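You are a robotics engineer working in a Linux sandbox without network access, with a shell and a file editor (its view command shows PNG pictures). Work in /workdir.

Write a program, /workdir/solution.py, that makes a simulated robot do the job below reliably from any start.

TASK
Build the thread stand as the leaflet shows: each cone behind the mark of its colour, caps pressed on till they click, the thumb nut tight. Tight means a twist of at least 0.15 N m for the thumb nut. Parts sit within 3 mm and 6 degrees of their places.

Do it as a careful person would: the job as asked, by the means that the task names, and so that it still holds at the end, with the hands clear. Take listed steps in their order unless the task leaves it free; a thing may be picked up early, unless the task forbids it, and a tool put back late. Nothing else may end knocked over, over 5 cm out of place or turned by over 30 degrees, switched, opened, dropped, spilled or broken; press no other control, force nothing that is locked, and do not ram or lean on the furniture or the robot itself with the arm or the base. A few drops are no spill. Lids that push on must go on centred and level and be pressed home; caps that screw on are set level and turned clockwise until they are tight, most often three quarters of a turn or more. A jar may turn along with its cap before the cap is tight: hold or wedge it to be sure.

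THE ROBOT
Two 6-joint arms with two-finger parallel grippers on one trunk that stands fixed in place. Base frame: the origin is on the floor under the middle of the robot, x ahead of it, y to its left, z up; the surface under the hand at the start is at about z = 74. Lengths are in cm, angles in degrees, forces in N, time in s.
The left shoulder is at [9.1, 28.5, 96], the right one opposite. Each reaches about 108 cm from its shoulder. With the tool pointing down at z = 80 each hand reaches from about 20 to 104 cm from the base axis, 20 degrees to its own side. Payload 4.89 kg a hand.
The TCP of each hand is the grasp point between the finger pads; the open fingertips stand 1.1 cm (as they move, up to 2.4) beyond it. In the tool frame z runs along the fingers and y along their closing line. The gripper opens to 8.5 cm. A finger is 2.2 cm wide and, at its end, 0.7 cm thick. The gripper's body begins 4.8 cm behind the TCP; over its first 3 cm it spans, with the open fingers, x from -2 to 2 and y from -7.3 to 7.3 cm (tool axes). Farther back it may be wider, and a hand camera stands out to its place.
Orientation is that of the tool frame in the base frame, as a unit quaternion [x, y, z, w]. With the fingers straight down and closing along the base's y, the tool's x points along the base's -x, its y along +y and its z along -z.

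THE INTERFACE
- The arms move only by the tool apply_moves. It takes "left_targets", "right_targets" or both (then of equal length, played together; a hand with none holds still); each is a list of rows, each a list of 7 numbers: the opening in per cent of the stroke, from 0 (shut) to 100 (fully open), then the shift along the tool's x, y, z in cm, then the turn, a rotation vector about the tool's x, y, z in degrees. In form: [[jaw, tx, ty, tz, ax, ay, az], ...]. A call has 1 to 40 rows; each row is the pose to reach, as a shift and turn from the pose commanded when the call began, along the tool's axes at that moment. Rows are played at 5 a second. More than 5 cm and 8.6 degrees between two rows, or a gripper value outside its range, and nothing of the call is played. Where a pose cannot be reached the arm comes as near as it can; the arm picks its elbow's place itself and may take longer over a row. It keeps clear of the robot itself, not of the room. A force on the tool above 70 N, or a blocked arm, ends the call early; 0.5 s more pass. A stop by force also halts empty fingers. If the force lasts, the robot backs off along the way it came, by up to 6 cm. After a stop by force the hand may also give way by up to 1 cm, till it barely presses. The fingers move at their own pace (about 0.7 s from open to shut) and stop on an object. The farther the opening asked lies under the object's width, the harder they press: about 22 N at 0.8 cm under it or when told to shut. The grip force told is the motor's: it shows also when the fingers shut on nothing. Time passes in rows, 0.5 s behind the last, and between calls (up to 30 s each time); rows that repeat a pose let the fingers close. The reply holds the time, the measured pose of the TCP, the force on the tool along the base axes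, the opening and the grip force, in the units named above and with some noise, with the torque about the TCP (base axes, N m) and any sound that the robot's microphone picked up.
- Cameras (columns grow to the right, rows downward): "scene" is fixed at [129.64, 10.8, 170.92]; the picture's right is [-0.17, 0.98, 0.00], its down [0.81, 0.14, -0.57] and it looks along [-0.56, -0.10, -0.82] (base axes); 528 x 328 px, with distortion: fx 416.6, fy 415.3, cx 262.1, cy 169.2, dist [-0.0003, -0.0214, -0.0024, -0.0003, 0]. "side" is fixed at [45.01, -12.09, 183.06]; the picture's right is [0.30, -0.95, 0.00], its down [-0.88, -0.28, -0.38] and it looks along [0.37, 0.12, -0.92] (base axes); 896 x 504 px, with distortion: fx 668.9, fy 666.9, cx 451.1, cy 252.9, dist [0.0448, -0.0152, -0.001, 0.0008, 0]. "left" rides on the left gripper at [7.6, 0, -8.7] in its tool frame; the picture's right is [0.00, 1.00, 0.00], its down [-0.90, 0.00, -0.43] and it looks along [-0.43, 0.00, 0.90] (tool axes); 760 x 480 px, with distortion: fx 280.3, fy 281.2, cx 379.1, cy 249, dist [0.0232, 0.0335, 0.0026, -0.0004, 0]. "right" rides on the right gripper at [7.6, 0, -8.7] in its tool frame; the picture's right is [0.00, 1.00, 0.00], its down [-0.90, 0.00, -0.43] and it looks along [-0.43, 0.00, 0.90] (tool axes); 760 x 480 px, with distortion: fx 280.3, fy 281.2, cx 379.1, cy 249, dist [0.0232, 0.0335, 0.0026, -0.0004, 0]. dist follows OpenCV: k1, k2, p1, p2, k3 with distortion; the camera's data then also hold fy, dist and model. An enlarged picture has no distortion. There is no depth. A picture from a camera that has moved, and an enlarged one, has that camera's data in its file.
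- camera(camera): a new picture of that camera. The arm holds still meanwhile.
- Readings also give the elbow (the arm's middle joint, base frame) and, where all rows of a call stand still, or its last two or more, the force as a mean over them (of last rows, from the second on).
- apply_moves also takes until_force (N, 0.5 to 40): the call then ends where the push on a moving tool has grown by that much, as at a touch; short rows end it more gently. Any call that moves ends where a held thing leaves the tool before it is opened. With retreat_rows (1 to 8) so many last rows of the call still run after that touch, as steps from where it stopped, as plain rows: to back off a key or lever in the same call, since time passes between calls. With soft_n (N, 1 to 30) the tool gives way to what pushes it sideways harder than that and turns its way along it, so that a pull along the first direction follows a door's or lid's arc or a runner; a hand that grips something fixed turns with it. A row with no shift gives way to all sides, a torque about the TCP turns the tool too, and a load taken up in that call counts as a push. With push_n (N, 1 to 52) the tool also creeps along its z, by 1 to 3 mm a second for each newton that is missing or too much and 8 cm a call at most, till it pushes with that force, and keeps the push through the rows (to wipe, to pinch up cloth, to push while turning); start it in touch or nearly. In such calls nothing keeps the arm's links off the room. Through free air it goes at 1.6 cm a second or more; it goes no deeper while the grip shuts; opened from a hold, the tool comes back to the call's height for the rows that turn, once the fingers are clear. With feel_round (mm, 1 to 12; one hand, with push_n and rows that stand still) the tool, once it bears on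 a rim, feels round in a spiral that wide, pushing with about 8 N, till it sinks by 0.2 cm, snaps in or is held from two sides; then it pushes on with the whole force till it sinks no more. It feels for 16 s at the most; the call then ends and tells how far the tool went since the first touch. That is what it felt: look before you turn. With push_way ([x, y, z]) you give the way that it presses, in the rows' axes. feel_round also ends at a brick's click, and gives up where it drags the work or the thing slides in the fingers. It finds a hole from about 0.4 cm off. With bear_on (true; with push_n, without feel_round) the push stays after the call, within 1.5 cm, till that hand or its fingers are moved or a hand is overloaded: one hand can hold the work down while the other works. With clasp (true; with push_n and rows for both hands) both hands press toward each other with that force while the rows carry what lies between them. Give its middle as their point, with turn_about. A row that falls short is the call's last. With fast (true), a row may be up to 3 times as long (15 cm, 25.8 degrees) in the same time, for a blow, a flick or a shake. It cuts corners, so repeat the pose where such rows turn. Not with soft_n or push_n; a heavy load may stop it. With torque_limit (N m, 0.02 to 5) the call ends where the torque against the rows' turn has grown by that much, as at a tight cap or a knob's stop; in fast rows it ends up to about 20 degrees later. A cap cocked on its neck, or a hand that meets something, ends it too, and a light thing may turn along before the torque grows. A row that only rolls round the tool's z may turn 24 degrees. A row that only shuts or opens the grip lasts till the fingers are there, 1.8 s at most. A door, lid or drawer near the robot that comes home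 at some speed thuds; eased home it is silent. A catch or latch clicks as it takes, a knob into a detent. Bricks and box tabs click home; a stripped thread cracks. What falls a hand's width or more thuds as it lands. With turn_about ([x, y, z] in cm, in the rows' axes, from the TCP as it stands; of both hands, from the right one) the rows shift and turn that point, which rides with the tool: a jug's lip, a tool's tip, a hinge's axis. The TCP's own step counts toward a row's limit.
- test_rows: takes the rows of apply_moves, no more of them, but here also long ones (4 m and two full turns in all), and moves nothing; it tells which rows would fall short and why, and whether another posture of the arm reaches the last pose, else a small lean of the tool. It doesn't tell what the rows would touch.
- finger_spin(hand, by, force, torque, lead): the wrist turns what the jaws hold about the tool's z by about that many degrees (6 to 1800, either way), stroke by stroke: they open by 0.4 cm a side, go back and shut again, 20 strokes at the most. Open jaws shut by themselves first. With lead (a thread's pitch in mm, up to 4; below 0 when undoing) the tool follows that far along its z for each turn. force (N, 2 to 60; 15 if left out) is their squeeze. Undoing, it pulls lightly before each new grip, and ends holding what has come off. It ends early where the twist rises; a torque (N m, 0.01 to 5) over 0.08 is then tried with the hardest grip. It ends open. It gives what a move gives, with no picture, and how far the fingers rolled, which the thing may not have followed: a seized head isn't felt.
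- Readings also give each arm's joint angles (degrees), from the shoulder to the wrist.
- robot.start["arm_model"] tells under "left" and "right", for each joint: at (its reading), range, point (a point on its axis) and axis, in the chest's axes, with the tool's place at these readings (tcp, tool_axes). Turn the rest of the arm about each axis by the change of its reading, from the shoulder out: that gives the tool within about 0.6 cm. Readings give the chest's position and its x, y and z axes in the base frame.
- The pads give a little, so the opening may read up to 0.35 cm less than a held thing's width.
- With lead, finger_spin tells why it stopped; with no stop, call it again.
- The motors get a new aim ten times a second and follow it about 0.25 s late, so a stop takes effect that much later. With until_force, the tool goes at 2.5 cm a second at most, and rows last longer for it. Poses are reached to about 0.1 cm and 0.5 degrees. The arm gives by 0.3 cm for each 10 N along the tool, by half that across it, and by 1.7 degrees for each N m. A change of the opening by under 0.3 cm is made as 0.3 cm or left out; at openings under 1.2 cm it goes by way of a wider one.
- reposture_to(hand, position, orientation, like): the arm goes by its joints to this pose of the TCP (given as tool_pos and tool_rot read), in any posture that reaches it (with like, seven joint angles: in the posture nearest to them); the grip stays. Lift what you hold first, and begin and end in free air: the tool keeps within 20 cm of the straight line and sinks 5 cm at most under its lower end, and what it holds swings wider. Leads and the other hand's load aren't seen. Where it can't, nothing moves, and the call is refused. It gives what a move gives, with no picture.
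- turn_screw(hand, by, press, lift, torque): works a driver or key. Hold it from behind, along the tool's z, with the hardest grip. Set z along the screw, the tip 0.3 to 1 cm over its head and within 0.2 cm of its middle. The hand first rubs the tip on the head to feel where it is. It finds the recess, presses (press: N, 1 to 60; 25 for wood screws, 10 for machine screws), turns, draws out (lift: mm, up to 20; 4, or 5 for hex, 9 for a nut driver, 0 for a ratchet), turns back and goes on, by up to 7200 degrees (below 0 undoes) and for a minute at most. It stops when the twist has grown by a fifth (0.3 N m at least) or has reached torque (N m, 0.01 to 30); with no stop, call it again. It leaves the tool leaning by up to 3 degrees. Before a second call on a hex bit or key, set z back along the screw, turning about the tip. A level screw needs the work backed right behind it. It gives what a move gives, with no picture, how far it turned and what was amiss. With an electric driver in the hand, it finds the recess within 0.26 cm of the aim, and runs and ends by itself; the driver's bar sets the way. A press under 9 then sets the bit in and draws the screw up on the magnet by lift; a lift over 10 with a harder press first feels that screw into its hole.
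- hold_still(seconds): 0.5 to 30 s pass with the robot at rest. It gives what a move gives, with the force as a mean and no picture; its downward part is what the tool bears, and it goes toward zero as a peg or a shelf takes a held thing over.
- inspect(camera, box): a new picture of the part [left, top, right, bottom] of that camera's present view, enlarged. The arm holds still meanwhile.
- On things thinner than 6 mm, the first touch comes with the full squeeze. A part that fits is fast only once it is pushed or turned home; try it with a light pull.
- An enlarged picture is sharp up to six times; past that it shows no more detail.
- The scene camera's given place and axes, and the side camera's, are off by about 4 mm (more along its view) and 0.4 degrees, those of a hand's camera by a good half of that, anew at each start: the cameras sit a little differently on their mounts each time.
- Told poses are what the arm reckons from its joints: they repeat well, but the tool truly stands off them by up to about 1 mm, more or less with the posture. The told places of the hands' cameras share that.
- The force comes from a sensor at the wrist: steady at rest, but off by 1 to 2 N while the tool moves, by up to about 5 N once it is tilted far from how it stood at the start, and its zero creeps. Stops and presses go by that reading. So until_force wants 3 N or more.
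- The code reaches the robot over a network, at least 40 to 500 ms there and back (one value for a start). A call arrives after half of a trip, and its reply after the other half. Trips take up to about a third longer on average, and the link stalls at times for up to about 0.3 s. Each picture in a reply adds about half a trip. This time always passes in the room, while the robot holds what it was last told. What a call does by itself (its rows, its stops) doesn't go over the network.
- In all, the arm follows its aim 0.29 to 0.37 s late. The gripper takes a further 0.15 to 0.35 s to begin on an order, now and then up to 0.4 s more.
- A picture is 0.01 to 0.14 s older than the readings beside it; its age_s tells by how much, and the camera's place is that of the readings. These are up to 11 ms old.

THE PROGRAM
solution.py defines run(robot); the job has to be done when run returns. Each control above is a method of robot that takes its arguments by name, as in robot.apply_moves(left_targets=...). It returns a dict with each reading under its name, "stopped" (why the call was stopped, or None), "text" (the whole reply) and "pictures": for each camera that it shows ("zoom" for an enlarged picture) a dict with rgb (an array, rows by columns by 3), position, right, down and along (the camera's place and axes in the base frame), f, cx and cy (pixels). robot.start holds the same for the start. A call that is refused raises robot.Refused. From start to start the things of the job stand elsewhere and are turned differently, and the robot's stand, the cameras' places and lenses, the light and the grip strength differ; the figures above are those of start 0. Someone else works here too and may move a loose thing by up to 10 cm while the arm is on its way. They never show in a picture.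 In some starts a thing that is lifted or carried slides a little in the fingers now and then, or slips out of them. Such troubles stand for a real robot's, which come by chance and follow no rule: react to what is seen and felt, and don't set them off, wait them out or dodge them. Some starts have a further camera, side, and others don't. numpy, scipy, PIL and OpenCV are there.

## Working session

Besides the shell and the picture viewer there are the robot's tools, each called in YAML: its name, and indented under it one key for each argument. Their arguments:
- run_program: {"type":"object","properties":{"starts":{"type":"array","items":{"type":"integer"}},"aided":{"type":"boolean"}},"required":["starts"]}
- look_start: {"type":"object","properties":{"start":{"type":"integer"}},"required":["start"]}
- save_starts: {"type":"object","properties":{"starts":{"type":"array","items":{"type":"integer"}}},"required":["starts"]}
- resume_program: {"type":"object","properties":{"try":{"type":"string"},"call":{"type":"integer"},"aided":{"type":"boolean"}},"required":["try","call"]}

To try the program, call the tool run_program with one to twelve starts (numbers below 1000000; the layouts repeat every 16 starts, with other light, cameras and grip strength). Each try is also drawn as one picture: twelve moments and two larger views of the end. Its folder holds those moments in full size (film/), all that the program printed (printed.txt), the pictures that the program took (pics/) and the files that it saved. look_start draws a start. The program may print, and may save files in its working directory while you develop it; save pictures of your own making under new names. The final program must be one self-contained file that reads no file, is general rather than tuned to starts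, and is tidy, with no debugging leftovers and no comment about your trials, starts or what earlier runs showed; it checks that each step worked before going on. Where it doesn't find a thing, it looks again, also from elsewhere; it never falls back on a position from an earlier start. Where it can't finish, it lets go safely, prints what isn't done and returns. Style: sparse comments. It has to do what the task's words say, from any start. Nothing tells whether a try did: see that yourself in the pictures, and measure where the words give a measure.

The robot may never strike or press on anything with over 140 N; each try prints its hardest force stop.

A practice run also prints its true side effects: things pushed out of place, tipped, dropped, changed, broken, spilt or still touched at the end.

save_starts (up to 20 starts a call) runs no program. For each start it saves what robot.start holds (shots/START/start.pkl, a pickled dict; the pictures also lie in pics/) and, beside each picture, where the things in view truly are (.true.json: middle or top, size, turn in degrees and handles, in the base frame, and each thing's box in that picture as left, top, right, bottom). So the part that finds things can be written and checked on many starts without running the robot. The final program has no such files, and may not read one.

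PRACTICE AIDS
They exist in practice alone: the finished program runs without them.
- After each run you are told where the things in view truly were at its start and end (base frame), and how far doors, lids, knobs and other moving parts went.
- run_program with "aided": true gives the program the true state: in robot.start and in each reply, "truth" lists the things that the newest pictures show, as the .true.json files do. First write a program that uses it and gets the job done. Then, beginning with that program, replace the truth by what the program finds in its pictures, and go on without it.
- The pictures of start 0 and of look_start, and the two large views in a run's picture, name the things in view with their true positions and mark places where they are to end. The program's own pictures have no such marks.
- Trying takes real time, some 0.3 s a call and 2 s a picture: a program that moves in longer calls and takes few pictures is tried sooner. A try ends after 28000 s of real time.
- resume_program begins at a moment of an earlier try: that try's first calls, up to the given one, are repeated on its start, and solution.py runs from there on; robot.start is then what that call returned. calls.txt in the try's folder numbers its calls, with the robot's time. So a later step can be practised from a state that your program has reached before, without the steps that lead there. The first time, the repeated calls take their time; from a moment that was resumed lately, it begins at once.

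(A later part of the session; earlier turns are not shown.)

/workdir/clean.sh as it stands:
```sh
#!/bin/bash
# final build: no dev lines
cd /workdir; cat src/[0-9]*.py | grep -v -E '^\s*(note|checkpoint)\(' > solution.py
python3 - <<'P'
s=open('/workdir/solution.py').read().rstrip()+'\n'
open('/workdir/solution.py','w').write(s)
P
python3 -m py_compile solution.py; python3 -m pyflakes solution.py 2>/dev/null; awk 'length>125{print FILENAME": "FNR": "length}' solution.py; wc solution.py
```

```bash
cd /workdir && sed -n 1270,1661p solution.py
```

```text
            self.loose.remove(part)
            self.scan(arm, part.origin)
            return False
        part.origin, _ = fit_part(view, part.kind, seen[0].origin, (0.2, 0.2, 0.3), (8, 5, 3, 2))
        part.origin[2] = np.clip(part.origin[2], TABLE, FLOOR)
        spot = part.origin + shape.grip_height * UP
        arm.settle(corner(shape.width), at(spot, part.origin[2] + shape.height + 1.0), pose[1], 0.08)
        if arm.probe(spot - arm.point(corner(shape.width)), 4.0) or not arm.take(part):
            return False
        self.loose.remove(part)
        self.vacated.append(part.origin)
        self.rise(arm)
        return True

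    def release(self, arm):
        opening = GRIPS[arm.held.kind].opening
        arm.held = None
        arm.grip(opening)
        self.rise(arm)

    def upright(self, arm, heading):
        """Tool axes with this heading that make the held part stand upright."""
        axis = arm.held.axes[:, 2]
        return attitude(heading, np.degrees(np.arctan2(axis[0], -axis[2])))

    def carry(self, arm, goal, axes):
        """Takes the held part, at a safe height and not across the pins, till its origin is over a goal."""
        self.rise(arm)
        way = [goal]
        start, end = self.off_stand(arm.point(arm.held.origin)), self.off_stand(goal)
        if arm.held.kind in SHAPES and abs(start[1] - end[1]) > 8.0:
            way[:0] = [self.on_stand(LANE, y, 0.0) for y in np.clip([start[1], end[1]], -19.0, 19.0)
                       if abs(end[1]) < 19.0 or start[1] * end[1] < 0]
        bearings = np.array([arm.posture(point, axes)[0] for point in way])
        turns = [yawed(turn) @ axes for turn in bearings - bearings[-1]]
        height = max(goal[2], self.safe_height)
        arm.move(*[(at(point, height) - turn @ arm.held.origin, turn) for point, turn in zip(way, turns)], pace=3.0)
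        if not arm.holds():
            raise Setback("a part slipped out of the fingers")

    def set_down(self, arm, spot):
        held = arm.held
        self.carry(arm, spot, self.upright(arm, self.approach(arm, held.kind, spot)[1]))
        arm.probe(spot - 0.6 * UP - arm.point(held.origin), 3.0)
        self.loose.append(Part(held.kind, spot, colour=held.colour))
        self.release(arm)

    def hand_over(self, arm, other):
        """Sets the held part down at a free place that the other arm reaches."""
        kind, options = arm.held.kind, []
        for spot in self.vacated:
            ways = [self.approach(a, kind, spot) for a in (arm, other)]
            if all(ways) and room(spot, self.columns()) > 4.5:
                options.append((ways[0][0] + ways[1][0], spot))
        if not options:
            raise Setback(f"there is no free place to hand over a {kind}")
        self.set_down(arm, max(options, key=lambda option: option[0])[1])

    def sight(self, arm, top, heading, back, finder, attempt):
        """Looks past the held part at the pin or stud that it goes on; gives its top, or None if that isn't seen."""
        self.carry(arm, top - (back + 0.4 * (attempt % 3)) * yawed(heading)[:, 0], self.upright(arm, heading))
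        origin, axes = arm.point(arm.held.origin), arm.axes @ arm.held.axes
        outline = placed(GRIPS[arm.held.kind].outline(origin, axes, arm.point(arm.lens["position"])), origin, axes)
        view = arm.look(np.vstack([top + ring(1.2)[:, :3], outline[:, :3]]), 0.7)
        held, share = fit_held(view, arm, MARGINS[attempt % 2])
        seen, found = finder(view, top)
        if found < 0.65 or apart(seen, top) > 0.3:
            self.check_stand(arm)
        if share < 0.25 or found < 0.25 + 0.25 * min(apart(seen, top), 1.0):
            return None
        arm.held = held
        return seen

    def enter(self, arm, sight, mouth, heading, depth):
        """Aims the held part by sight and pushes it on lightly, till it has gone some way past the mouth."""
        taken = arm.held
        for attempt, shift in enumerate(((0, 0), (0, 0), (0.12, 0), (-0.12, 0), (0, 0.12), (0, -0.12))):
            arm.held = taken
            seen = sight(attempt)
            if seen is not None:
                aim = seen + yawed(heading) @ at(shift, 0.0)
                arm.settle(arm.held.origin, aim + 0.6 * UP, self.upright(arm, heading))
                arm.heard = ""
                arm.probe(-(depth + 0.85) * UP, 9.0 if depth > 0.5 else 5.0, 0.25)
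                if arm.level() < mouth[2] - depth:
                    return aim
        raise Setback(f"the {arm.held.kind} did not go on")

    def lower(self, arm, seat, within):
        """Slides the held part down to its seat; tells whether it got there."""
        for force in (5.0, 9.0, 14.0):
            arm.probe(seat - 0.4 * UP - arm.point(arm.held.origin), force)
            if arm.level() < seat[2] + within:
                return True
            if not arm.holds():
                break
        return False

    def press_home(self, arm):
        """Pushes the held cap down, easing any sideways load, till it clicks."""
        rest, pushed = arm.force, np.zeros(3)
        for _ in range(12):
            load = arm.force - rest
            if "snap" in arm.heard or load[2] > 52.0:
                break
            step = at(np.clip(0.012 * load[:2], -0.1, 0.1), -0.45)
            if arm.nudge(step):
                return "snap" in arm.heard
            pushed += step
        arm.nudge(-pushed * np.clip((arm.force - rest)[2] / 15.0 / max(-pushed[2], 0.1), 0.0, 1.0))
        return "snap" in arm.heard

    def thread_on(self, kind, index):
        shape, seat = SHAPES[kind], self.on_stand(0, PIN_PLACES[index], SEATS[kind])
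        colour = self.colours[index] if kind == "cone" else None
        arm = self.fetch(kind, colour, seat)
        heading = self.approach(arm, kind, seat)[1]
        top, back = at(seat, PIN_TOP), 1.3 * shape.radius + 0.7 + 0.2 * shape.height
        sight = functools.partial(self.sight, arm, top, heading, back, find_pin)
        seat = at(self.enter(arm, sight, top, heading, 0.55), seat[2])
        felt = self.lower(arm, seat, 0.7 if kind == "cap" else 0.4)
        if kind == "cap":
            felt = self.press_home(arm)
        self.release(arm)
        # Seen from above, the height is less sure than it is by touch.
        within = 1.3 if felt else 0.3 if kind == "cap" else 0.55
        if not (sits(arm.look_at(kind, seat), kind, seat, within)
                or sits(self.overlook(arm, seat, (5.0, 5.0)), kind, seat, within)):
            self.fallen.append((kind, colour, seat))
            raise Setback(f"the {kind} is not in its seat")
        self.stacks[index].append(kind)


class Finisher(Builder):
    def locate(self, kind, outline, level):
        """Finds the mast or the guide where it lies; gives its origin and its turn."""
        finds = []
        for shift in ((0, 0), (-5, 0), (0, 12), (0, -12), (8, 0)):
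            middle = self.on_stand(-18.0, 0.0, level) + at(shift, 0.0)
            view = self.overlook(self.right, middle, (12.0, 21.0), 10.0)
            low, high = middle - [20, 28, 0], middle + [20, 28, 0]
            finds += [find_level(view, outline, level + lift, low, high, range(0, 360, 2))
                      for lift in ((0.0, 0.7, 1.4) if kind in self.homes else (0.0,))]
            origin, yaw, quality = max(finds, key=lambda find: find[2])
            if quality > 0.65:
                break
        if quality < 0.55:
            raise Setback(f"the {kind} was not found")
        return origin, yaw

    def tidy(self, kind, outline, level, spots):
        """Locates the mast or the guide; if it is no longer where it was first seen, lays it back there first."""
        grip = GRIPS[kind]
        origin, yaw = self.locate(kind, outline, level)
        home, home_yaw = self.homes.setdefault(kind, (origin, yaw))
        if apart(origin, home) < 0.8 and abs(wrap(yaw - home_yaw)) < 4.0:
            return origin, yaw
        plans = []
        ranked = [((index + 1 - self.retries) % len(spots), spot) for index, spot in enumerate(spots)]
        leans = (-45, -30, -15, 15, 30, 45)
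        for arm, (rank, spot), turn, lean in itertools.product(self.arms, ranked, (0.0, 180.0), leans):
            places = [(start + yawed(heading) @ spot, heading + turn)
                      for start, heading in ((origin, yaw), (home, home_yaw))]
            poses = [gripping(*place, grip.width, lean) for place in places]
            marks = [self.ease(arm, pose, grip.opening, place[0]) for pose, place in zip(poses, places)]
            if None not in marks:
                plans.append((sum(marks) - 0.3 * rank - 0.004 * abs(lean - 30), arm, spot, turn, lean, poses[1]))
        if plans:
            _, arm, spot, turn, lean, pose = max(plans, key=lambda plan: plan[0])
            self.pick_lying(arm, Part(kind, origin), yaw, spot, turn, lean)
            arm.convey(at(arm.pos, CLEAR + 4.0), arm.axes)
            arm.convey(at(pose[0], arm.pos[2]), pose[1])
            arm.probe(raised(pose, -0.3)[0] - arm.pos, 3.0)
            self.release(arm)
        return self.locate(kind, outline, level)

    def best_grip(self, leans, poses):
        """The arm and the lean with the most reach to spare in all the poses that go with a lean."""
        def spare(option):
            arm, lean = option
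            return min(min(arm.posture(*pose)[1], 4.0 + arm.posture(*pose)[2]) for pose in poses(lean))

        return max(itertools.product(self.arms, leans), key=spare)

    def pick_lying(self, arm, part, yaw, spot, turn, lean):
        """Grips a lying part at a spot in its own frame, with the heading turned against its x axis."""
        grip, outline = GRIPS[part.kind], MAST if part.kind == "mast" else GUIDE_MIDDLE
        self.call(arm)
        arm.opening = grip.opening
        pose = gripping(part.origin + yawed(yaw) @ spot, yaw + turn, grip.width, lean)
        arm.move((arm.pos, pose[1]), raised(pose, 8.0))
        if arm.probe(raised(pose, 4.0)[0] - arm.pos, 4.0):
            raise Setback("something is in the way of the hand")
        view = arm.look(placed(outline, part.origin, yawed(yaw))[:, :3], 2.0)
        origin, yaw, found = find_near(view, outline, part.origin, yaw, ((3.0, 0.1), (3.0, 0.1), (0, 1)),
                                       (0.2, 0.2, 0.1, 1.0))
        if found < 0.5 or apart(origin, part.origin) > 1.5:
            raise Setback(f"the {part.kind} is no longer in its place")
        goal = origin + yawed(yaw) @ spot
        arm.settle(corner(grip.width, lean), goal + 2.0 * UP, attitude(yaw + turn, lean))
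        arm.probe(goal - arm.point(corner(grip.width, lean)), 4.0)
        if (arm.point(corner(grip.width, lean))[2] > goal[2] + 0.7
                or not arm.take(Part(part.kind, origin, yawed(yaw) @ part.axes))):
            raise Setback(f"the {part.kind} could not be gripped")
        arm.move((arm.pos + 3.0 * UP, arm.axes), pace=1.0)

    def sight_socket(self, arm, socket, attempt):
        """Looks along the held mast at the socket; gives the socket's mouth, or None if that isn't seen."""
        hover = (2.5, 4.5, 3.5)[attempt % 3]
        arm.held = slid_mast(arm.look(), arm)
        self.rise(arm, SOCKET_TOP + 1.0)
        axes = self.upright(arm, 180.0 + self.yaw)
        if arm.follow((socket + hover * UP - axes @ arm.held.origin, axes), pace=0.5, until_force=6.0):
            raise Setback("something is in the way of the mast")
        held, share = fit_held(arm.look(), arm, MARGINS[attempt % 2])
        if share < 0.5:
            return None
        arm.held = held
        view = arm.look([socket, socket + (hover + 2.5) * UP], 1.5)
        arm.held, _ = fit_held(view, arm)
        socket, _, quality = find_level(view, SOCKET, SOCKET_TOP, socket - 3.0, socket + 3.0, [self.yaw], 0.04)
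        return socket if quality > 0.45 else None

    def fit_mast(self):
        origin, yaw = self.tidy("mast", MAST, FLOOR + 0.6, [at((x, 0.0), -0.45) for x in (13.0, 6.5, 15.0, 4.5, 10.0)])
        socket = self.on_stand(SOCKET_BEHIND, 0.0, SOCKET_TOP)
        spot = np.array([(12.8, 15.0)[self.retries // 2 % 2], 0.0, -0.45])
        arm, lean = self.best_grip([45.0], lambda lean: (
            gripping(origin + yawed(yaw) @ spot + 8.0 * UP, yaw + 180.0, 1.2, lean),
            gripping(at(socket, CLEAR + spot[0]), self.yaw + 180.0, 1.2, lean - 90.0)))
        mast = Part("mast", origin, np.array([[0.0, 0, 1], [0, -1, 0], [1, 0, 0]]))
        self.pick_lying(arm, mast, yaw, spot, 180.0, lean)
        arm.convey(at(arm.pos, CLEAR + spot[0]), arm.axes)
        axes = self.upright(arm, 180.0 + self.yaw)
        arm.convey(self.on_stand(-12.0, 0.0, CLEAR + 1.0) - axes @ arm.held.origin, axes)
        self.carry(arm, socket, axes)
        mouth = self.enter(arm, functools.partial(self.sight_socket, arm, socket), socket, 180.0 + self.yaw, 0.7)
        if not self.lower(arm, at(mouth, SEATS["mast"]), 0.4):
            arm.held = slid_mast(arm.look(), arm)
            if arm.level() > SEATS["mast"] + 1.2:
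                raise Setback("the mast sticks in its socket")
        arm.held = None
        arm.grip(3.0)
        arm.move((arm.pos - 7.0 * arm.axes[:, 2], arm.axes), pace=2.0)
        self.uprights.append((SOCKET_BEHIND, 0.0, 0.9, STUD_TOP))
        self.safe_height = STUD_TOP + 2.0

    def fit_guide(self):
        top, spot = self.on_stand(SOCKET_BEHIND, 0.0, STUD_TOP), 0.25 * UP
        origin, yaw = self.tidy("guide", GUIDE, FLOOR, [spot])
        arm, lean = self.best_grip(np.arange(24.0, 41.0, 2.0), lambda lean: (
            gripping(origin + 8.0 * UP, yaw, 2.2, lean), gripping(top + 2.0 * UP, self.yaw, 2.2, lean)))
        bearing = arm.posture(*gripping(top, self.yaw, 2.2, lean))[0]
        heading = bearing + arm.outward * max(arm.outward * (self.yaw - bearing), 0.0)
        while arm.posture(*gripping(top, heading, 2.2, lean))[2] < 1.5:
            heading += 0.5 * arm.outward
        self.pick_lying(arm, Part("guide", origin), yaw, spot, 0.0, lean)
        self.vacated.append(origin - 3.0 * yawed(yaw)[:, 0])
        arm.convey(arm.pos + 5.0 * UP, arm.axes)
        axes = self.upright(arm, heading + 4.0 * arm.outward)
        arm.convey(self.on_stand(-20.0, 0.0, self.safe_height) - axes @ arm.held.origin, axes)
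        sight = functools.partial(self.sight, arm, top, heading, 2.8, functools.partial(find_stud, TENON, self.yaw))
        mouth = self.enter(arm, sight, top, heading, 1.75)
        if not self.lower(arm, at(mouth, SEATS["guide"]), 0.3) and arm.level() > SEATS["guide"] + 0.75:
            raise Setback("the guide sticks on the mast")
        self.release(arm)
        self.uprights += [(0.0, y, 1.0, SEATS["guide"] + 1.3) for y in np.arange(-12.5, 13.0)]

    def set_nut(self):
        seat = self.on_stand(SOCKET_BEHIND - 0.3, 0.0, SEATS["nut"])
        arm = self.fetch("nut", None, seat + 0.7 * UP)
        heading, top = self.approach(arm, "nut", seat + 0.7 * UP)[1], at(seat, STUD_TOP)
        sight = functools.partial(self.sight, arm, top, heading, 3.4, functools.partial(find_stud, CROWN, self.yaw))
        mouth = self.enter(arm, sight, top, heading, 0.3)
        self.release(arm)
        self.stud = self.off_stand(mouth)[:2]

    def tighten_nut(self):
        """Runs the nut down in strokes about the stud, the camera under the hand, as the wrist turns farthest so."""
        shape, seat = SHAPES["nut"], self.on_stand(*self.stud, SEATS["nut"])
        spot = seat + 0.4 * UP

        def pose(heading, rise=0.0):
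            return gripping(spot + rise * UP, heading, shape.width, -42.0)

        def wind(end):
            start = angles(arm.axes)[0] % 360.0
            arm.move(*[pose(heading) for heading in np.linspace(start, end, int(abs(end - start) / 7.5) + 2)[1:]])

        headings = self.yaw + np.arange(105.0, 256.0)
        ranges = {arm: [heading for heading in headings if arm.reaches(*pose(heading, 2.0))] for arm in self.arms}
        arm = max(ranges, key=lambda arm: len(ranges[arm]))
        if len(ranges[arm]) < 50:
            raise GiveUp("the nut is out of reach")
        low, high = ranges[arm][0], ranges[arm][-1]
        middle = (low + high) / 2
        self.call(arm)
        arm.opening = shape.opening
        arm.move(pose(middle, 5.0))
        if arm.probe(-5.0 * UP, 5.0):
            raise Setback("something is in the way at the nut")
        twist, turned, firm = 0.0, 0.0, 0
        for stroke in itertools.count():
            testing = twist > TIGHT / 2
            wind(middle + 20.0 if testing else high)
            rest = arm.twist(spot) if testing else None
            arm.grip(0.0)
            if abs(arm.gap - shape.width) > 0.35:
                raise Setback("the nut is not between the fingers")
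            # On a tight nut the twist swells and sinks as the pads slip over its flats.
            for turn in [5.0] * 8 if testing else [high - low - 7.0 * (stroke % 4)]:
                arm.swing(spot, -turn)
                twist, turned = arm.twist(spot), turned + turn
                if testing and twist - rest > TIGHT + 0.04:
                    break
            # The sensor's zero depends on the pose, so it is read again with the fingers open.
            arm.grip(shape.opening)
            twist -= arm.twist(spot)
            if testing and twist > TIGHT:
                firm += 1
                if firm >= 2 and sits(arm.look_at("nut", seat), "nut", seat, 0.25):
                    return
            if firm == 6 or turned > 15 * 360.0:
                raise GiveUp("the nut does not get down tight")


class Job(Finisher):
    def steps(self):
        stacking = [(f"the {kind} on pin {index + 1}", functools.partial(self.thread_on, kind, index))
                    for kind in ("cup", "holder", "cone", "cap") for index in (0, 3, 1, 2)]
        return [("finding the parts", self.prepare), *stacking, ("the mast", self.fit_mast),
                ("the thread guide", self.fit_guide), ("the thumb nut", self.set_nut),
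                ("tightening the thumb nut", self.tighten_nut)]

    def prepare(self):
        for arm in self.arms:
            arm.calibrate()
        for arm in self.arms:
            self.park(arm)
        self.locate_stand()
        self.survey()

    def put_back(self, arm):
        """Returns the held part to where it was taken, by the way that it came; failing that, sets it down here."""
        pos, axes = arm.route[0]
        with contextlib.suppress(Setback):
            self.rise(arm)
            arm.move(*(arm.route[:0:-1] or [(at(pos, arm.pos[2]), axes)]), pace=3.0)
        arm.probe((pos[2] - 0.5 - arm.pos[2]) * UP, 4.0)
        self.release(arm)

    def let_go(self):
        for arm in self.arms:
            if arm.holds():
                self.put_back(arm)
            elif arm.held and arm.held.kind in SHAPES:
                self.fallen.append((arm.held.kind, arm.held.colour, arm.point(arm.held.origin)))
            arm.held = None
            if arm.pos[2] < self.safe_height + 1.0:
                arm.grip(max(arm.opening, arm.gap + 1.2))
            self.park(arm)

    def attempt(self, step):
        for self.retries in range(6):
            try:
                if self.retries:
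                    self.let_go()
                    self.locate_stand()
                    while self.fallen:
                        self.retrieve(*self.fallen.pop())
                    self.survey()
                return step()
            except Setback as setback:
                print(f"Trying again: {setback}.")
        raise GiveUp("six attempts failed")


def run(robot):
    job = Job(robot)
    steps = job.steps()
    try:
        while steps:
            job.attempt(steps[0][1])
            steps.pop(0)
    except (GiveUp, robot.Refused) as reason:
        print(f"Stopped: {reason}. Not done: {', '.join(name for name, _ in steps)}.")
    try:
        job.let_go()
    except (Setback, robot.Refused) as reason:
        print(f"The hands are not clear: {reason}.")
    if not steps:
        print("The thread stand is built.")
```

```bash
cd /workdir && ./clean.sh && md5sum solution.py && cp solution.py final_candidate_1.py
```

```text
 1661 10478 84945 solution.py
4e5be0d227026177fe0af70968a4e6ac  solution.py
```

run_program:
  starts: [324,325,326,327,328,329,330,331,332,333,334,335]

```text
start 324: the program ran to its end; ended at 1191 s after 557 calls; force stops 0; side effects: none; picture: runs/034_start324/film.png
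truly, at the start (base frame, cm): thread stand base middle [89.1, -0.7, 79.1], turned -94.0 degrees; cone cup middle [69.9, 26.7, 75.1], turned -97.0 degrees; cone holder middle [70.8, 34.6, 75.9], turned -97.0 degrees; yellow overlocker cone middle [88.4, -27.5, 77.9], turned -94.0 degrees; cone cup middle [80.3, 33.5, 75.1], turned -97.0 degrees; cone holder middle [79.4, 25.6, 75.9], turned -97.0 degrees; red overlocker cone middle [89.0, 24.5, 77.9], turned -97.0 degrees; cone cup middle [69.3, -26.1, 75.1], turned -94.0 degrees; cone holder middle [78.9, -26.8, 75.9], turned -94.0 degrees; green overlocker cone middle [87.3, -43.3, 77.9], turned -94.0 degrees; cone cup middle [78.3, -34.7, 75.1], turned -94.0 degrees; cone holder middle [68.7, -34.0, 75.9], turned -94.0 degrees; blue overlocker cone middle [90.8, 40.2, 77.9], turned -97.0 degrees; square mast middle [67.0, -0.7, 75.0], turned 42.0 degrees; thread guide middle [72.7, -0.5, 75.1], turned 94.0 degrees; cone cap middle [81.2, 41.3, 75.4], turned -97.0 degrees
truly, at the end (base frame, cm): thread stand base middle [89.1, -0.7, 79.1], turned -94.0 degrees; cone cup middle [88.3, 11.1, 76.2], turned -108.0 degrees; cone holder middle [88.4, 11.1, 77.4], turned -110.0 degrees; yellow overlocker cone middle [88.4, 11.1, 79.4], turned -74.0 degrees; cone cup middle [87.7, 3.3, 76.2], turned -140.0 degrees; cone holder middle [87.7, 3.3, 77.4], turned -109.0 degrees; red overlocker cone middle [87.7, 3.3, 79.4], turned -108.0 degrees; cone cup middle [87.2, -4.4, 76.2], turned -81.0 degrees; cone holder middle [87.1, -4.4, 77.4], turned -80.0 degrees; green overlocker cone middle [87.2, -4.5, 79.4], turned -74.0 degrees; cone cup middle [86.5, -12.2, 76.2], turned -82.0 degrees; cone holder middle [86.5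, -12.2, 77.4], turned -77.0 degrees; blue overlocker cone middle [86.6, -12.2, 79.4], turned -132.0 degrees; square mast middle [93.2, -1.0, 85.3], turned -4.0 degrees; thread guide middle [89.8, -0.7, 93.1], turned -96.0 degrees; cone cap middle [88.3, 11.1, 83.9], turned -113.0 degrees
The thread stand is built.

start 325: the program ran to its end; ended at 1395 s after 638 calls; force stops 0; side effects: none; picture: runs/034_start325/film.png
truly, at the start (base frame, cm): thread stand base middle [89.3, -1.4, 79.1], turned -85.0 degrees; cone cup middle [68.8, 26.3, 75.1], turned -98.0 degrees; cone holder middle [69.9, 34.1, 75.9], turned -98.0 degrees; yellow overlocker cone middle [89.1, -25.6, 77.9], turned -92.0 degrees; cone cup middle [79.4, 32.7, 75.1], turned -98.0 degrees; cone holder middle [78.3, 24.9, 75.9], turned -98.0 degrees; red overlocker cone middle [87.8, 23.5, 77.9], turned -98.0 degrees; cone cup middle [69.9, -24.8, 75.1], turned -92.0 degrees; cone holder middle [79.5, -25.2, 75.9], turned -92.0 degrees; green overlocker cone middle [88.5, -41.3, 77.9], turned -92.0 degrees; cone cup middle [79.2, -33.1, 75.1], turned -92.0 degrees; cone holder middle [69.6, -32.7, 75.9], turned -92.0 degrees; blue overlocker cone middle [90.1, 39.1, 77.9], turned -98.0 degrees; square mast middle [67.6, 0.4, 75.0], turned 38.0 degrees; thread guide middle [73.3, 0.1, 75.1], turned 89.0 degrees; cone cap middle [80.6, 40.5, 75.4], turned -98.0 degrees
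truly, at the end (base frame, cm): thread stand base middle [89.3, -1.4, 79.1], turned -85.0 degrees; cone cup middle [87.3, 2.4, 76.2], turned -98.0 degrees; cone holder middle [86.6, 10.1, 77.4], turned -117.0 degrees; yellow overlocker cone middle [86.6, 10.1, 79.4], turned -72.0 degrees; cone cup middle [86.6, 10.1, 76.2], turned -138.0 degrees; cone holder middle [87.3, 2.4, 77.4], turned -114.0 degrees; red overlocker cone middle [87.4, 2.4, 79.4], turned -106.0 degrees; cone cup middle [88.0, -5.4, 76.2], turned -76.0 degrees; cone holder middle [88.0, -5.5, 77.4], turned -80.0 degrees; green overlocker cone middle [88.1, -5.4, 79.4], turned -64.0 degrees; cone cup middle [88.7, -13.2, 76.2], turned -80.0 degrees; cone holder middle [88.7, -13.2, 77.4], turned -80.0 degrees; blue overlocker cone middle [88.7, -13.2, 79.4], turned -126.0 degrees; square mast middle [93.5, -1.0, 85.3], turned 6.0 degrees; thread guide middle [90.2, -1.3, 93.2], turned -86.0 degrees; cone cap middle [86.6, 10.1, 83.9], turned -122.0 degrees
Trying again: no cup could be picked up.
The thread stand is built.

start 326: the program ran to its end; ended at 1225 s after 623 calls; force stops 0; side effects: none; picture: runs/034_start326/film.png
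truly, at the start (base frame, cm): thread stand base middle [87.6, -6.4, 79.1], turned -91.0 degrees; cone cup middle [69.2, 20.6, 75.1], turned -94.0 degrees; cone holder middle [69.8, 28.5, 75.9], turned -94.0 degrees; yellow overlocker cone middle [88.9, -29.7, 77.9], turned -94.0 degrees; cone cup middle [79.4, 27.8, 75.1], turned -94.0 degrees; cone holder middle [78.8, 19.9, 75.9], turned -94.0 degrees; red overlocker cone middle [88.4, 19.1, 77.9], turned -94.0 degrees; cone cup middle [69.8, -28.5, 75.1], turned -94.0 degrees; cone holder middle [79.3, -29.1, 75.9], turned -94.0 degrees; green overlocker cone middle [87.9, -45.5, 77.9], turned -94.0 degrees; cone cup middle [78.8, -37.0, 75.1], turned -94.0 degrees; cone holder middle [69.3, -36.4, 75.9], turned -94.0 degrees; blue overlocker cone middle [89.6, 34.9, 77.9], turned -94.0 degrees; square mast middle [65.9, -4.3, 75.0], turned 34.0 degrees; thread guide middle [71.5, -5.0, 75.1], turned 85.0 degrees; cone cap middle [80.0, 35.6, 75.4], turned -94.0 degrees
truly, at the end (base frame, cm): thread stand base middle [87.6, -6.4, 79.1], turned -91.0 degrees; cone cup middle [86.0, -2.5, 76.2], turned -95.0 degrees; cone holder middle [86.1, 5.3, 77.4], turned -109.0 degrees; yellow overlocker cone middle [86.1, 5.3, 79.4], turned -69.0 degrees; cone cup middle [86.0, 5.3, 76.2], turned -101.0 degrees; cone holder middle [86.0, -2.5, 77.4], turned -108.0 degrees; red overlocker cone middle [85.9, -2.6, 79.4], turned -107.0 degrees; cone cup middle [85.9, -10.3, 76.2], turned -79.0 degrees; cone holder middle [85.9, -10.3, 77.4], turned -77.0 degrees; green overlocker cone middle [85.9, -10.3, 79.4], turned -66.0 degrees; cone cup middle [85.8, -18.1, 76.2], turned -70.0 degrees; cone holder middle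 [85.8, -18.1, 77.4], turned -81.0 degrees; blue overlocker cone middle [85.7, -18.1, 79.4], turned -130.0 degrees; square mast middle [91.7, -6.5, 85.3], turned -1.0 degrees; thread guide middle [88.3, -6.4, 93.1], turned -92.0 degrees; cone cap middle [86.0, 5.3, 83.9], turned -113.0 degrees
The thread stand is built.

start 327: the program ran to its end; ended at 1114 s after 548 calls; force stops 0; side effects: none; picture: runs/034_start327/film.png
truly, at the start (base frame, cm): thread stand base middle [90.0, -11.5, 79.1], turned -90.0 degrees; cone cup middle [68.5, 13.2, 75.1], turned -87.0 degrees; cone holder middle [68.1, 21.1, 75.9], turned -87.0 degrees; yellow overlocker cone middle [87.6, -35.2, 77.9], turned -87.0 degrees; cone cup middle [77.7, 21.6, 75.1], turned -87.0 degrees; cone holder middle [78.1, 13.7, 75.9], turned -87.0 degrees; red overlocker cone middle [87.7, 14.2, 77.9], turned -87.0 degrees; cone cup middle [68.5, -36.2, 75.1], turned -87.0 degrees; cone holder middle [78.0, -35.7, 75.9], turned -87.0 degrees; green overlocker cone middle [88.5, -51.0, 77.9], turned -87.0 degrees; cone cup middle [78.5, -43.6, 75.1], turned -87.0 degrees; cone holder middle [68.9, -44.1, 75.9], turned -87.0 degrees; blue overlocker cone middle [86.9, 29.9, 77.9], turned -87.0 degrees; square mast middle [65.9, -11.8, 75.0], turned 44.0 degrees; thread guide middle [71.5, -11.4, 75.1], turned 95.0 degrees; cone cap middle [77.3, 29.5, 75.4], turned -87.0 degrees
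truly, at the end (base frame, cm): thread stand base middle [90.0, -11.5, 79.1], turned -89.0 degrees; cone cup middle [88.3, -7.6, 76.2], turned -74.0 degrees; cone holder middle [88.3, 0.2, 77.4], turned -99.0 degrees; yellow overlocker cone middle [88.2, 0.2, 79.4], turned -63.0 degrees; cone cup middle [88.3, 0.2, 76.2], turned -100.0 degrees; cone holder middle [88.3, -7.6, 77.4], turned -99.0 degrees; red overlocker cone middle [88.3, -7.6, 79.4], turned -91.0 degrees; cone cup middle [88.4, -15.4, 76.2], turned -71.0 degrees; cone holder middle [88.4, -15.4, 77.4], turned -71.0 degrees; green overlocker cone middle [88.4, -15.4, 79.4], turned -55.0 degrees; cone cup middle [88.5, -23.2, 76.2], turned -43.0 degrees; cone holder middle [88.5, -23.2, 77.4], turned -72.0 degrees; blue overlocker cone middle [88.5, -23.2, 79.4], turned -131.0 degrees; square mast middle [94.2, -11.5, 85.3], turned 1.0 degrees; thread guide middle [90.8, -11.4, 93.1], turned -91.0 degrees; cone cap middle [88.2, 0.2, 83.9], turned -108.0 degrees
The thread stand is built.

start 328: the program ran to its end; ended at 1385 s after 577 calls; force stops 0; side effects: none; picture: runs/034_start328/film.png
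truly, at the start (base frame, cm): thread stand base middle [89.0, -6.0, 79.1], turned -90.0 degrees; cone cup middle [70.4, 18.3, 75.1], turned -82.0 degrees; cone holder middle [69.2, 26.1, 75.9], turned -82.0 degrees; yellow overlocker cone middle [90.6, -28.6, 77.9], turned -90.0 degrees; cone cup middle [78.7, 27.5, 75.1], turned -82.0 degrees; cone holder middle [79.9, 19.7, 75.9], turned -82.0 degrees; red overlocker cone middle [89.4, 21.1, 77.9], turned -82.0 degrees; cone cup middle [71.4, -28.6, 75.1], turned -90.0 degrees; cone holder middle [81.0, -28.6, 75.9], turned -90.0 degrees; green overlocker cone middle [90.6, -44.4, 77.9], turned -90.0 degrees; cone cup middle [81.0, -36.5, 75.1], turned -90.0 degrees; cone holder middle [71.4, -36.5, 75.9], turned -90.0 degrees; blue overlocker cone middle [87.1, 36.7, 77.9], turned -82.0 degrees; square mast middle [66.2, -4.9, 75.0], turned 39.0 degrees; thread guide middle [71.8, -5.1, 75.1], turned 90.0 degrees; cone cap middle [77.6, 35.3, 75.4], turned -82.0 degrees
truly, at the end (base frame, cm): thread stand base middle [89.0, -6.0, 79.1], turned -90.0 degrees; cone cup middle [87.3, -2.2, 76.2], turned -77.0 degrees; cone holder middle [87.3, 5.7, 77.4], turned -104.0 degrees; yellow overlocker cone middle [87.3, 5.7, 79.4], turned -66.0 degrees; cone cup middle [87.4, 5.6, 76.2], turned -108.0 degrees; cone holder middle [87.4, -2.2, 77.4], turned -94.0 degrees; red overlocker cone middle [87.4, -2.2, 79.4], turned -93.0 degrees; cone cup middle [87.4, -9.9, 76.2], turned -77.0 degrees; cone holder middle [87.3, -9.9, 77.4], turned -74.0 degrees; green overlocker cone middle [87.3, -9.9, 79.4], turned -66.0 degrees; cone cup middle [87.3, -17.7, 76.2], turned -78.0 degrees; cone holder middle [87.3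, -17.7, 77.4], turned -78.0 degrees; blue overlocker cone middle [87.4, -17.7, 79.4], turned -118.0 degrees; square mast middle [93.1, -6.1, 85.3], turned 0.0 degrees; thread guide middle [89.8, -6.0, 93.1], turned -92.0 degrees; cone cap middle [87.3, 5.7, 83.9], turned -104.0 degrees
The thread stand is built.

start 329: the program ran to its end; ended at 1172 s after 576 calls; force stops 0; side effects: none; picture: runs/034_start329/film.png
truly, at the start (base frame, cm): thread stand base middle [89.0, -6.0, 79.1], turned -90.0 degrees; cone cup middle [68.8, 16.2, 75.1], turned -89.0 degrees; cone holder middle [68.7, 24.1, 75.9], turned -89.0 degrees; yellow overlocker cone middle [88.7, -30.6, 77.9], turned -89.0 degrees; cone cup middle [78.3, 24.2, 75.1], turned -89.0 degrees; cone holder middle [78.4, 16.3, 75.9], turned -89.0 degrees; red overlocker cone middle [88.0, 16.5, 77.9], turned -89.0 degrees; cone cup middle [69.5, -31.0, 75.1], turned -89.0 degrees; cone holder middle [79.1, -30.8, 75.9], turned -89.0 degrees; green overlocker cone middle [89.0, -46.3, 77.9], turned -89.0 degrees; cone cup middle [79.2, -38.7, 75.1], turned -89.0 degrees; cone holder middle [69.6, -38.9, 75.9], turned -89.0 degrees; blue overlocker cone middle [87.8, 32.3, 77.9], turned -89.0 degrees; square mast middle [66.0, -7.9, 75.0], turned 43.0 degrees; thread guide middle [71.7, -7.6, 75.1], turned 95.0 degrees; cone cap middle [78.2, 32.1, 75.4], turned -89.0 degrees
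truly, at the end (base frame, cm): thread stand base middle [89.0, -6.0, 79.1], turned -90.0 degrees; cone cup middle [87.3, -2.1, 76.2], turned -85.0 degrees; cone holder middle [87.4, 5.6, 77.4], turned -103.0 degrees; yellow overlocker cone middle [87.4, 5.6, 79.4], turned -64.0 degrees; cone cup middle [87.4, 5.6, 76.2], turned -102.0 degrees; cone holder middle [87.4, -2.2, 77.4], turned -101.0 degrees; red overlocker cone middle [87.4, -2.2, 79.4], turned -98.0 degrees; cone cup middle [87.3, -10.0, 76.2], turned -53.0 degrees; cone holder middle [87.4, -9.9, 77.4], turned -77.0 degrees; green overlocker cone middle [87.4, -9.9, 79.4], turned -61.0 degrees; cone cup middle [87.3, -17.8, 76.2], turned -41.0 degrees; cone holder middle [87.3, -17.8, 77.4], turned -74.0 degrees; blue overlocker cone middle [87.3, -17.8, 79.4], turned -121.0 degrees; square mast middle [93.1, -6.1, 85.3], turned 0.0 degrees; thread guide middle [89.8, -6.0, 93.1], turned -92.0 degrees; cone cap middle [87.3, 5.7, 83.9], turned -106.0 degrees
Trying again: the right arm was stopped: stopped in row 8 (right hand): the held thing left the tool; the commanded pose is now the measured one.
The thread stand is built.

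start 330: the program ran to its end; ended at 1180 s after 612 calls; force stops 0; side effects: none; picture: runs/034_start330/film.png
truly, at the start (base frame, cm): thread stand base middle [88.5, -1.4, 79.1], turned -87.0 degrees; cone cup middle [71.6, 22.3, 75.1], turned -84.0 degrees; cone holder middle [70.8, 30.2, 75.9], turned -84.0 degrees; yellow overlocker cone middle [89.2, -28.2, 77.9], turned -90.0 degrees; cone cup middle [80.3, 31.1, 75.1], turned -84.0 degrees; cone holder middle [81.1, 23.3, 75.9], turned -84.0 degrees; red overlocker cone middle [90.7, 24.2, 77.9], turned -84.0 degrees; cone cup middle [70.0, -28.1, 75.1], turned -90.0 degrees; cone holder middle [79.6, -28.1, 75.9], turned -90.0 degrees; green overlocker cone middle [89.1, -44.0, 77.9], turned -90.0 degrees; cone cup middle [79.6, -36.0, 75.1], turned -90.0 degrees; cone holder middle [70.0, -36.0, 75.9], turned -90.0 degrees; blue overlocker cone middle [89.1, 40.0, 77.9], turned -84.0 degrees; square mast middle [66.6, -3.8, 75.0], turned 37.0 degrees; thread guide middle [72.2, -4.1, 75.1], turned 88.0 degrees; cone cap middle [79.5, 39.0, 75.4], turned -84.0 degrees
truly, at the end (base frame, cm): thread stand base middle [88.5, -1.4, 79.1], turned -87.0 degrees; cone cup middle [86.7, 2.4, 76.2], turned -84.0 degrees; yellow overlocker cone middle [86.3, 10.3, 79.4], turned -66.0 degrees; cone cup middle [86.3, 10.2, 76.2], turned -97.0 degrees; cone holder middle [86.6, 2.4, 77.4], turned -107.0 degrees; red overlocker cone middle [86.6, 2.4, 79.4], turned -96.0 degrees; cone cup middle [87.1, -5.4, 76.2], turned -78.0 degrees; cone holder middle [87.0, -5.3, 77.4], turned -77.0 degrees; green overlocker cone middle [87.0, -5.4, 79.4], turned -66.0 degrees; cone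 cup middle [87.4, -13.2, 76.2], turned -74.0 degrees; cone holder middle [87.4, -13.1, 77.4], turned -74.0 degrees; blue overlocker cone middle [87.4, -13.1, 79.4], turned -118.0 degrees; square mast middle [92.6, -1.2, 85.3], turned 3.0 degrees; thread guide middle [89.3, -1.3, 93.1], turned -89.0 degrees; cone cap middle [86.2, 10.2, 83.9], turned -108.0 degrees; cone cap middle [86.6, 2.4, 83.9], turned -106.0 degrees
Trying again: the left arm was stopped: stopped in row 6 (left hand): the held thing left the tool; the commanded pose is now the measured one.
The thread stand is built.

start 331: the program ran to its end; ended at 1755 s after 715 calls; force stops 0; side effects: none; picture: runs/034_start331/film.png
truly, at the start (base frame, cm): thread stand base middle [88.8, -6.6, 79.1], turned -90.0 degrees; cone cup middle [69.2, 19.3, 75.1], turned -89.0 degrees; cone holder middle [69.1, 27.2, 75.9], turned -89.0 degrees; yellow overlocker cone middle [87.4, -31.2, 77.9], turned -83.0 degrees; cone cup middle [78.7, 27.3, 75.1], turned -89.0 degrees; cone holder middle [78.8, 19.4, 75.9], turned -89.0 degrees; red overlocker cone middle [88.4, 19.6, 77.9], turned -89.0 degrees; cone cup middle [68.3, -33.5, 75.1], turned -83.0 degrees; cone holder middle [77.8, -32.3, 75.9], turned -83.0 degrees; green overlocker cone middle [89.2, -46.9, 77.9], turned -83.0 degrees; cone cup middle [78.8, -40.2, 75.1], turned -83.0 degrees; cone holder middle [69.2, -41.3, 75.9], turned -83.0 degrees; blue overlocker cone middle [88.2, 35.4, 77.9], turned -89.0 degrees; square mast middle [66.6, -3.6, 75.0], turned 40.0 degrees; thread guide middle [72.3, -3.6, 75.1], turned 92.0 degrees; cone cap middle [78.6, 35.2, 75.4], turned -89.0 degrees
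truly, at the end (base frame, cm): thread stand base middle [88.8, -6.6, 79.1], turned -90.0 degrees; cone cup middle [87.1, -2.7, 76.2], turned -87.0 degrees; cone holder middle [87.1, 5.1, 77.4], turned -105.0 degrees; yellow overlocker cone middle [87.1, 5.1, 79.4], turned -59.0 degrees; cone cup middle [87.0, 5.1, 76.2], turned -106.0 degrees; cone holder middle [87.1, -10.5, 77.4], turned -104.0 degrees; red overlocker cone middle [87.0, -2.6, 79.4], turned -98.0 degrees; cone cup middle [87.1, -10.4, 76.2], turned -67.0 degrees; cone holder middle [87.1, -2.6, 77.4], turned -64.0 degrees; green overlocker cone middle [87.1, -10.5, 79.4], turned -51.0 degrees; cone cup middle [87.1, -18.3, 76.2], turned -39.0 degrees; cone holder middle [87.1, -18.2, 77.4], turned -72.0 degrees; blue overlocker cone middle [87.1, -18.2, 79.4], turned -126.0 degrees; square mast middle [92.9, -6.6, 85.3], turned 0.0 degrees; thread guide middle [89.5, -6.5, 93.1], turned -92.0 degrees; cone cap middle [87.1, 5.1, 83.9], turned -109.0 degrees
Trying again: no holder could be found and stood up.
Trying again: the left arm was stopped: stopped in row 8 (left hand): the held thing left the tool; the commanded pose is now the measured one.
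Trying again: the left arm was stopped: stopped in row 5 (left hand): the held thing left the tool; the commanded pose is now the measured one.
The thread stand is built.

start 332: the program ran to its end; ended at 1533 s after 672 calls; force stops 0; side effects: none; picture: runs/034_start332/film.png
truly, at the start (base frame, cm): thread stand base middle [92.8, -5.6, 79.1], turned -89.0 degrees; cone cup middle [75.1, 18.5, 75.1], turned -93.0 degrees; cone holder middle [75.5, 26.4, 75.9], turned -93.0 degrees; yellow overlocker cone middle [94.2, -32.8, 77.9], turned -85.0 degrees; cone cup middle [85.1, 25.9, 75.1], turned -93.0 degrees; cone holder middle [84.7, 18.0, 75.9], turned -93.0 degrees; red overlocker cone middle [94.3, 17.6, 77.9], turned -93.0 degrees; cone cup middle [75.1, -34.4, 75.1], turned -85.0 degrees; cone holder middle [84.6, -33.6, 75.9], turned -85.0 degrees; green overlocker cone middle [95.5, -48.5, 77.9], turned -85.0 degrees; cone cup middle [85.3, -41.5, 75.1], turned -85.0 degrees; cone holder middle [75.7, -42.3, 75.9], turned -85.0 degrees; blue overlocker cone middle [95.0, 33.4, 77.9], turned -93.0 degrees; square mast middle [71.9, -7.9, 75.0], turned 41.0 degrees; thread guide middle [77.5, -7.8, 75.1], turned 93.0 degrees; cone cap middle [85.5, 33.8, 75.4], turned -93.0 degrees
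truly, at the end (base frame, cm): thread stand base middle [92.7, -5.6, 79.1], turned -89.0 degrees; cone cup middle [90.9, -1.7, 76.2], turned -89.0 degrees; cone holder middle [90.8, 6.1, 77.4], turned -104.0 degrees; yellow overlocker cone middle [90.9, 6.1, 79.4], turned -61.0 degrees; cone cup middle [90.8, 6.1, 76.2], turned -101.0 degrees; cone holder middle [91.0, -1.7, 77.4], turned -105.0 degrees; red overlocker cone middle [91.0, -1.7, 79.4], turned -101.0 degrees; cone cup middle [91.1, -9.5, 76.2], turned -66.0 degrees; cone holder middle [91.1, -9.5, 77.4], turned -74.0 degrees; green overlocker cone middle [91.2, -9.4, 79.4], turned -57.0 degrees; cone cup middle [91.2, -17.3, 76.2], turned -42.0 degrees; cone holder middle [91.2, -17.3, 77.4], turned -71.0 degrees; blue overlocker cone middle [91.3, -17.3, 79.4], turned -124.0 degrees; square mast middle [96.8, -5.5, 85.3], turned 1.0 degrees; thread guide middle [93.4, -5.5, 93.1], turned -91.0 degrees; cone cap middle [90.8, 6.1, 83.9], turned -112.0 degrees
The thread stand is built.

start 333: the program ran to its end; ended at 1299 s after 586 calls; force stops 0; side effects: none; picture: runs/034_start333/film.png
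truly, at the start (base frame, cm): thread stand base middle [87.5, 4.0, 79.1], turned -90.0 degrees; cone cup middle [68.8, 28.9, 75.1], turned -91.0 degrees; cone holder middle [69.0, 36.8, 75.9], turned -91.0 degrees; yellow overlocker cone middle [89.3, -23.1, 77.9], turned -94.0 degrees; cone cup middle [78.6, 36.6, 75.1], turned -91.0 degrees; cone holder middle [78.4, 28.7, 75.9], turned -91.0 degrees; red overlocker cone middle [88.0, 28.5, 77.9], turned -91.0 degrees; cone cup middle [70.2, -21.7, 75.1], turned -94.0 degrees; cone holder middle [79.7, -22.4, 75.9], turned -94.0 degrees; green overlocker cone middle [88.1, -38.9, 77.9], turned -94.0 degrees; cone cup middle [79.2, -30.3, 75.1], turned -94.0 degrees; cone holder middle [69.6, -29.6, 75.9], turned -94.0 degrees; blue overlocker cone middle [88.4, 44.3, 77.9], turned -91.0 degrees; square mast middle [67.0, 1.7, 75.0], turned 38.0 degrees; thread guide middle [72.6, 1.5, 75.1], turned 89.0 degrees; cone cap middle [78.8, 44.5, 75.4], turned -91.0 degrees
truly, at the end (base frame, cm): thread stand base middle [87.5, 4.0, 79.1], turned -90.0 degrees; cone cup middle [85.8, 7.9, 76.2], turned -95.0 degrees; cone holder middle [85.8, 15.7, 77.4], turned -107.0 degrees; yellow overlocker cone middle [85.7, 15.7, 79.4], turned -63.0 degrees; cone cup middle [85.7, 15.7, 76.2], turned -105.0 degrees; cone holder middle [85.8, 7.9, 77.4], turned -108.0 degrees; red overlocker cone middle [85.8, 7.9, 79.4], turned -107.0 degrees; cone cup middle [85.8, 0.1, 76.2], turned -82.0 degrees; cone holder middle [85.8, 0.1, 77.4], turned -82.0 degrees; green overlocker cone middle [85.8, 0.1, 79.4], turned -70.0 degrees; cone cup middle [85.9, -7.8, 76.2], turned -78.0 degrees; cone holder middle [85.9, -7.8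, 77.4], turned -77.0 degrees; blue overlocker cone middle [85.9, -7.8, 79.4], turned -123.0 degrees; square mast middle [91.7, 4.0, 85.3], turned 1.0 degrees; thread guide middle [88.4, 3.9, 93.2], turned -90.0 degrees; cone cap middle [85.8, 15.7, 83.9], turned -114.0 degrees
The thread stand is built.

start 334: the program ran to its end; ended at 1173 s after 535 calls; force stops 0; side effects: none; picture: runs/034_start334/film.png
truly, at the start (base frame, cm): thread stand base middle [89.0, -6.0, 79.1], turned -90.0 degrees; cone cup middle [69.9, 20.9, 75.1], turned -95.0 degrees; cone holder middle [70.6, 28.8, 75.9], turned -95.0 degrees; yellow overlocker cone middle [87.9, -30.3, 77.9], turned -86.0 degrees; cone cup middle [80.1, 28.0, 75.1], turned -95.0 degrees; cone holder middle [79.4, 20.1, 75.9], turned -95.0 degrees; red overlocker cone middle [89.0, 19.3, 77.9], turned -95.0 degrees; cone cup middle [68.7, -31.7, 75.1], turned -86.0 degrees; cone holder middle [78.3, -31.0, 75.9], turned -86.0 degrees; green overlocker cone middle [89.1, -46.0, 77.9], turned -86.0 degrees; cone cup middle [78.9, -38.9, 75.1], turned -86.0 degrees; cone holder middle [69.3, -39.6, 75.9], turned -86.0 degrees; blue overlocker cone middle [90.4, 35.0, 77.9], turned -95.0 degrees; square mast middle [66.6, -5.5, 75.0], turned 44.0 degrees; thread guide middle [72.3, -5.2, 75.1], turned 95.0 degrees; cone cap middle [80.8, 35.9, 75.4], turned -95.0 degrees
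truly, at the end (base frame, cm): thread stand base middle [89.0, -6.0, 79.1], turned -90.0 degrees; cone cup middle [87.4, -2.1, 76.2], turned -96.0 degrees; cone holder middle [87.4, 5.7, 77.4], turned -107.0 degrees; yellow overlocker cone middle [87.4, 5.7, 79.4], turned -62.0 degrees; cone cup middle [87.4, 5.6, 76.2], turned -103.0 degrees; cone holder middle [87.4, -2.2, 77.4], turned -108.0 degrees; red overlocker cone middle [87.3, -2.1, 79.4], turned -103.0 degrees; cone cup middle [87.4, -9.9, 76.2], turned -70.0 degrees; cone holder middle [87.4, -9.9, 77.4], turned -70.0 degrees; green overlocker cone middle [87.3, -9.9, 79.4], turned -58.0 degrees; cone cup middle [87.3, -17.7, 76.2], turned -42.0 degrees; cone holder middle [87.3, -17.7, 77.4], turned -70.0 degrees; blue overlocker cone middle [87.2, -17.7, 79.4], turned -131.0 degrees; square mast middle [93.2, -6.0, 85.3], turned 1.0 degrees; thread guide middle [89.9, -6.0, 93.1], turned -91.0 degrees; cone cap middle [87.4, 5.7, 83.9], turned -113.0 degrees
The thread stand is built.

start 335: the program ran to its end; ended at 1338 s after 566 calls; force stops 0; side effects: none; picture: runs/034_start335/film.png
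truly, at the start (base frame, cm): thread stand base middle [87.8, -1.1, 79.1], turned -91.0 degrees; cone cup middle [69.9, 25.2, 75.1], turned -89.0 degrees; cone holder middle [69.8, 33.1, 75.9], turned -89.0 degrees; yellow overlocker cone middle [89.7, -23.8, 77.9], turned -86.0 degrees; cone cup middle [79.4, 33.2, 75.1], turned -89.0 degrees; cone holder middle [79.5, 25.3, 75.9], turned -89.0 degrees; red overlocker cone middle [89.1, 25.5, 77.9], turned -89.0 degrees; cone cup middle [70.6, -25.0, 75.1], turned -86.0 degrees; cone holder middle [80.2, -24.4, 75.9], turned -86.0 degrees; green overlocker cone middle [90.8, -39.5, 77.9], turned -86.0 degrees; cone cup middle [80.7, -32.3, 75.1], turned -86.0 degrees; cone holder middle [71.1, -32.9, 75.9], turned -86.0 degrees; blue overlocker cone middle [88.9, 41.3, 77.9], turned -89.0 degrees; square mast middle [65.8, 1.2, 75.0], turned 41.0 degrees; thread guide middle [71.4, 1.3, 75.1], turned 93.0 degrees; cone cap middle [79.3, 41.1, 75.4], turned -89.0 degrees
truly, at the end (base frame, cm): thread stand base middle [87.8, -1.1, 79.1], turned -91.0 degrees; cone cup middle [86.2, 2.8, 76.2], turned -98.0 degrees; cone holder middle [86.4, 10.6, 77.4], turned -102.0 degrees; yellow overlocker cone middle [86.3, 10.7, 79.4], turned -62.0 degrees; cone cup middle [86.3, 10.7, 76.2], turned -97.0 degrees; cone holder middle [86.2, 2.8, 77.4], turned -108.0 degrees; red overlocker cone middle [86.1, 2.8, 79.4], turned -102.0 degrees; cone cup middle [86.1, -5.0, 76.2], turned -74.0 degrees; cone holder middle [86.1, -5.0, 77.4], turned -74.0 degrees; green overlocker cone middle [86.1, -5.0, 79.4], turned -62.0 degrees; cone cup middle [85.9, -12.8, 76.2], turned -79.0 degrees; cone holder middle [85.9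, -12.8, 77.4], turned -75.0 degrees; blue overlocker cone middle [85.9, -12.8, 79.4], turned -125.0 degrees; square mast middle [91.9, -1.1, 85.3], turned -1.0 degrees; thread guide middle [88.6, -1.0, 93.1], turned -93.0 degrees; cone cap middle [86.3, 10.6, 83.9], turned -108.0 degrees
The thread stand is built.
```

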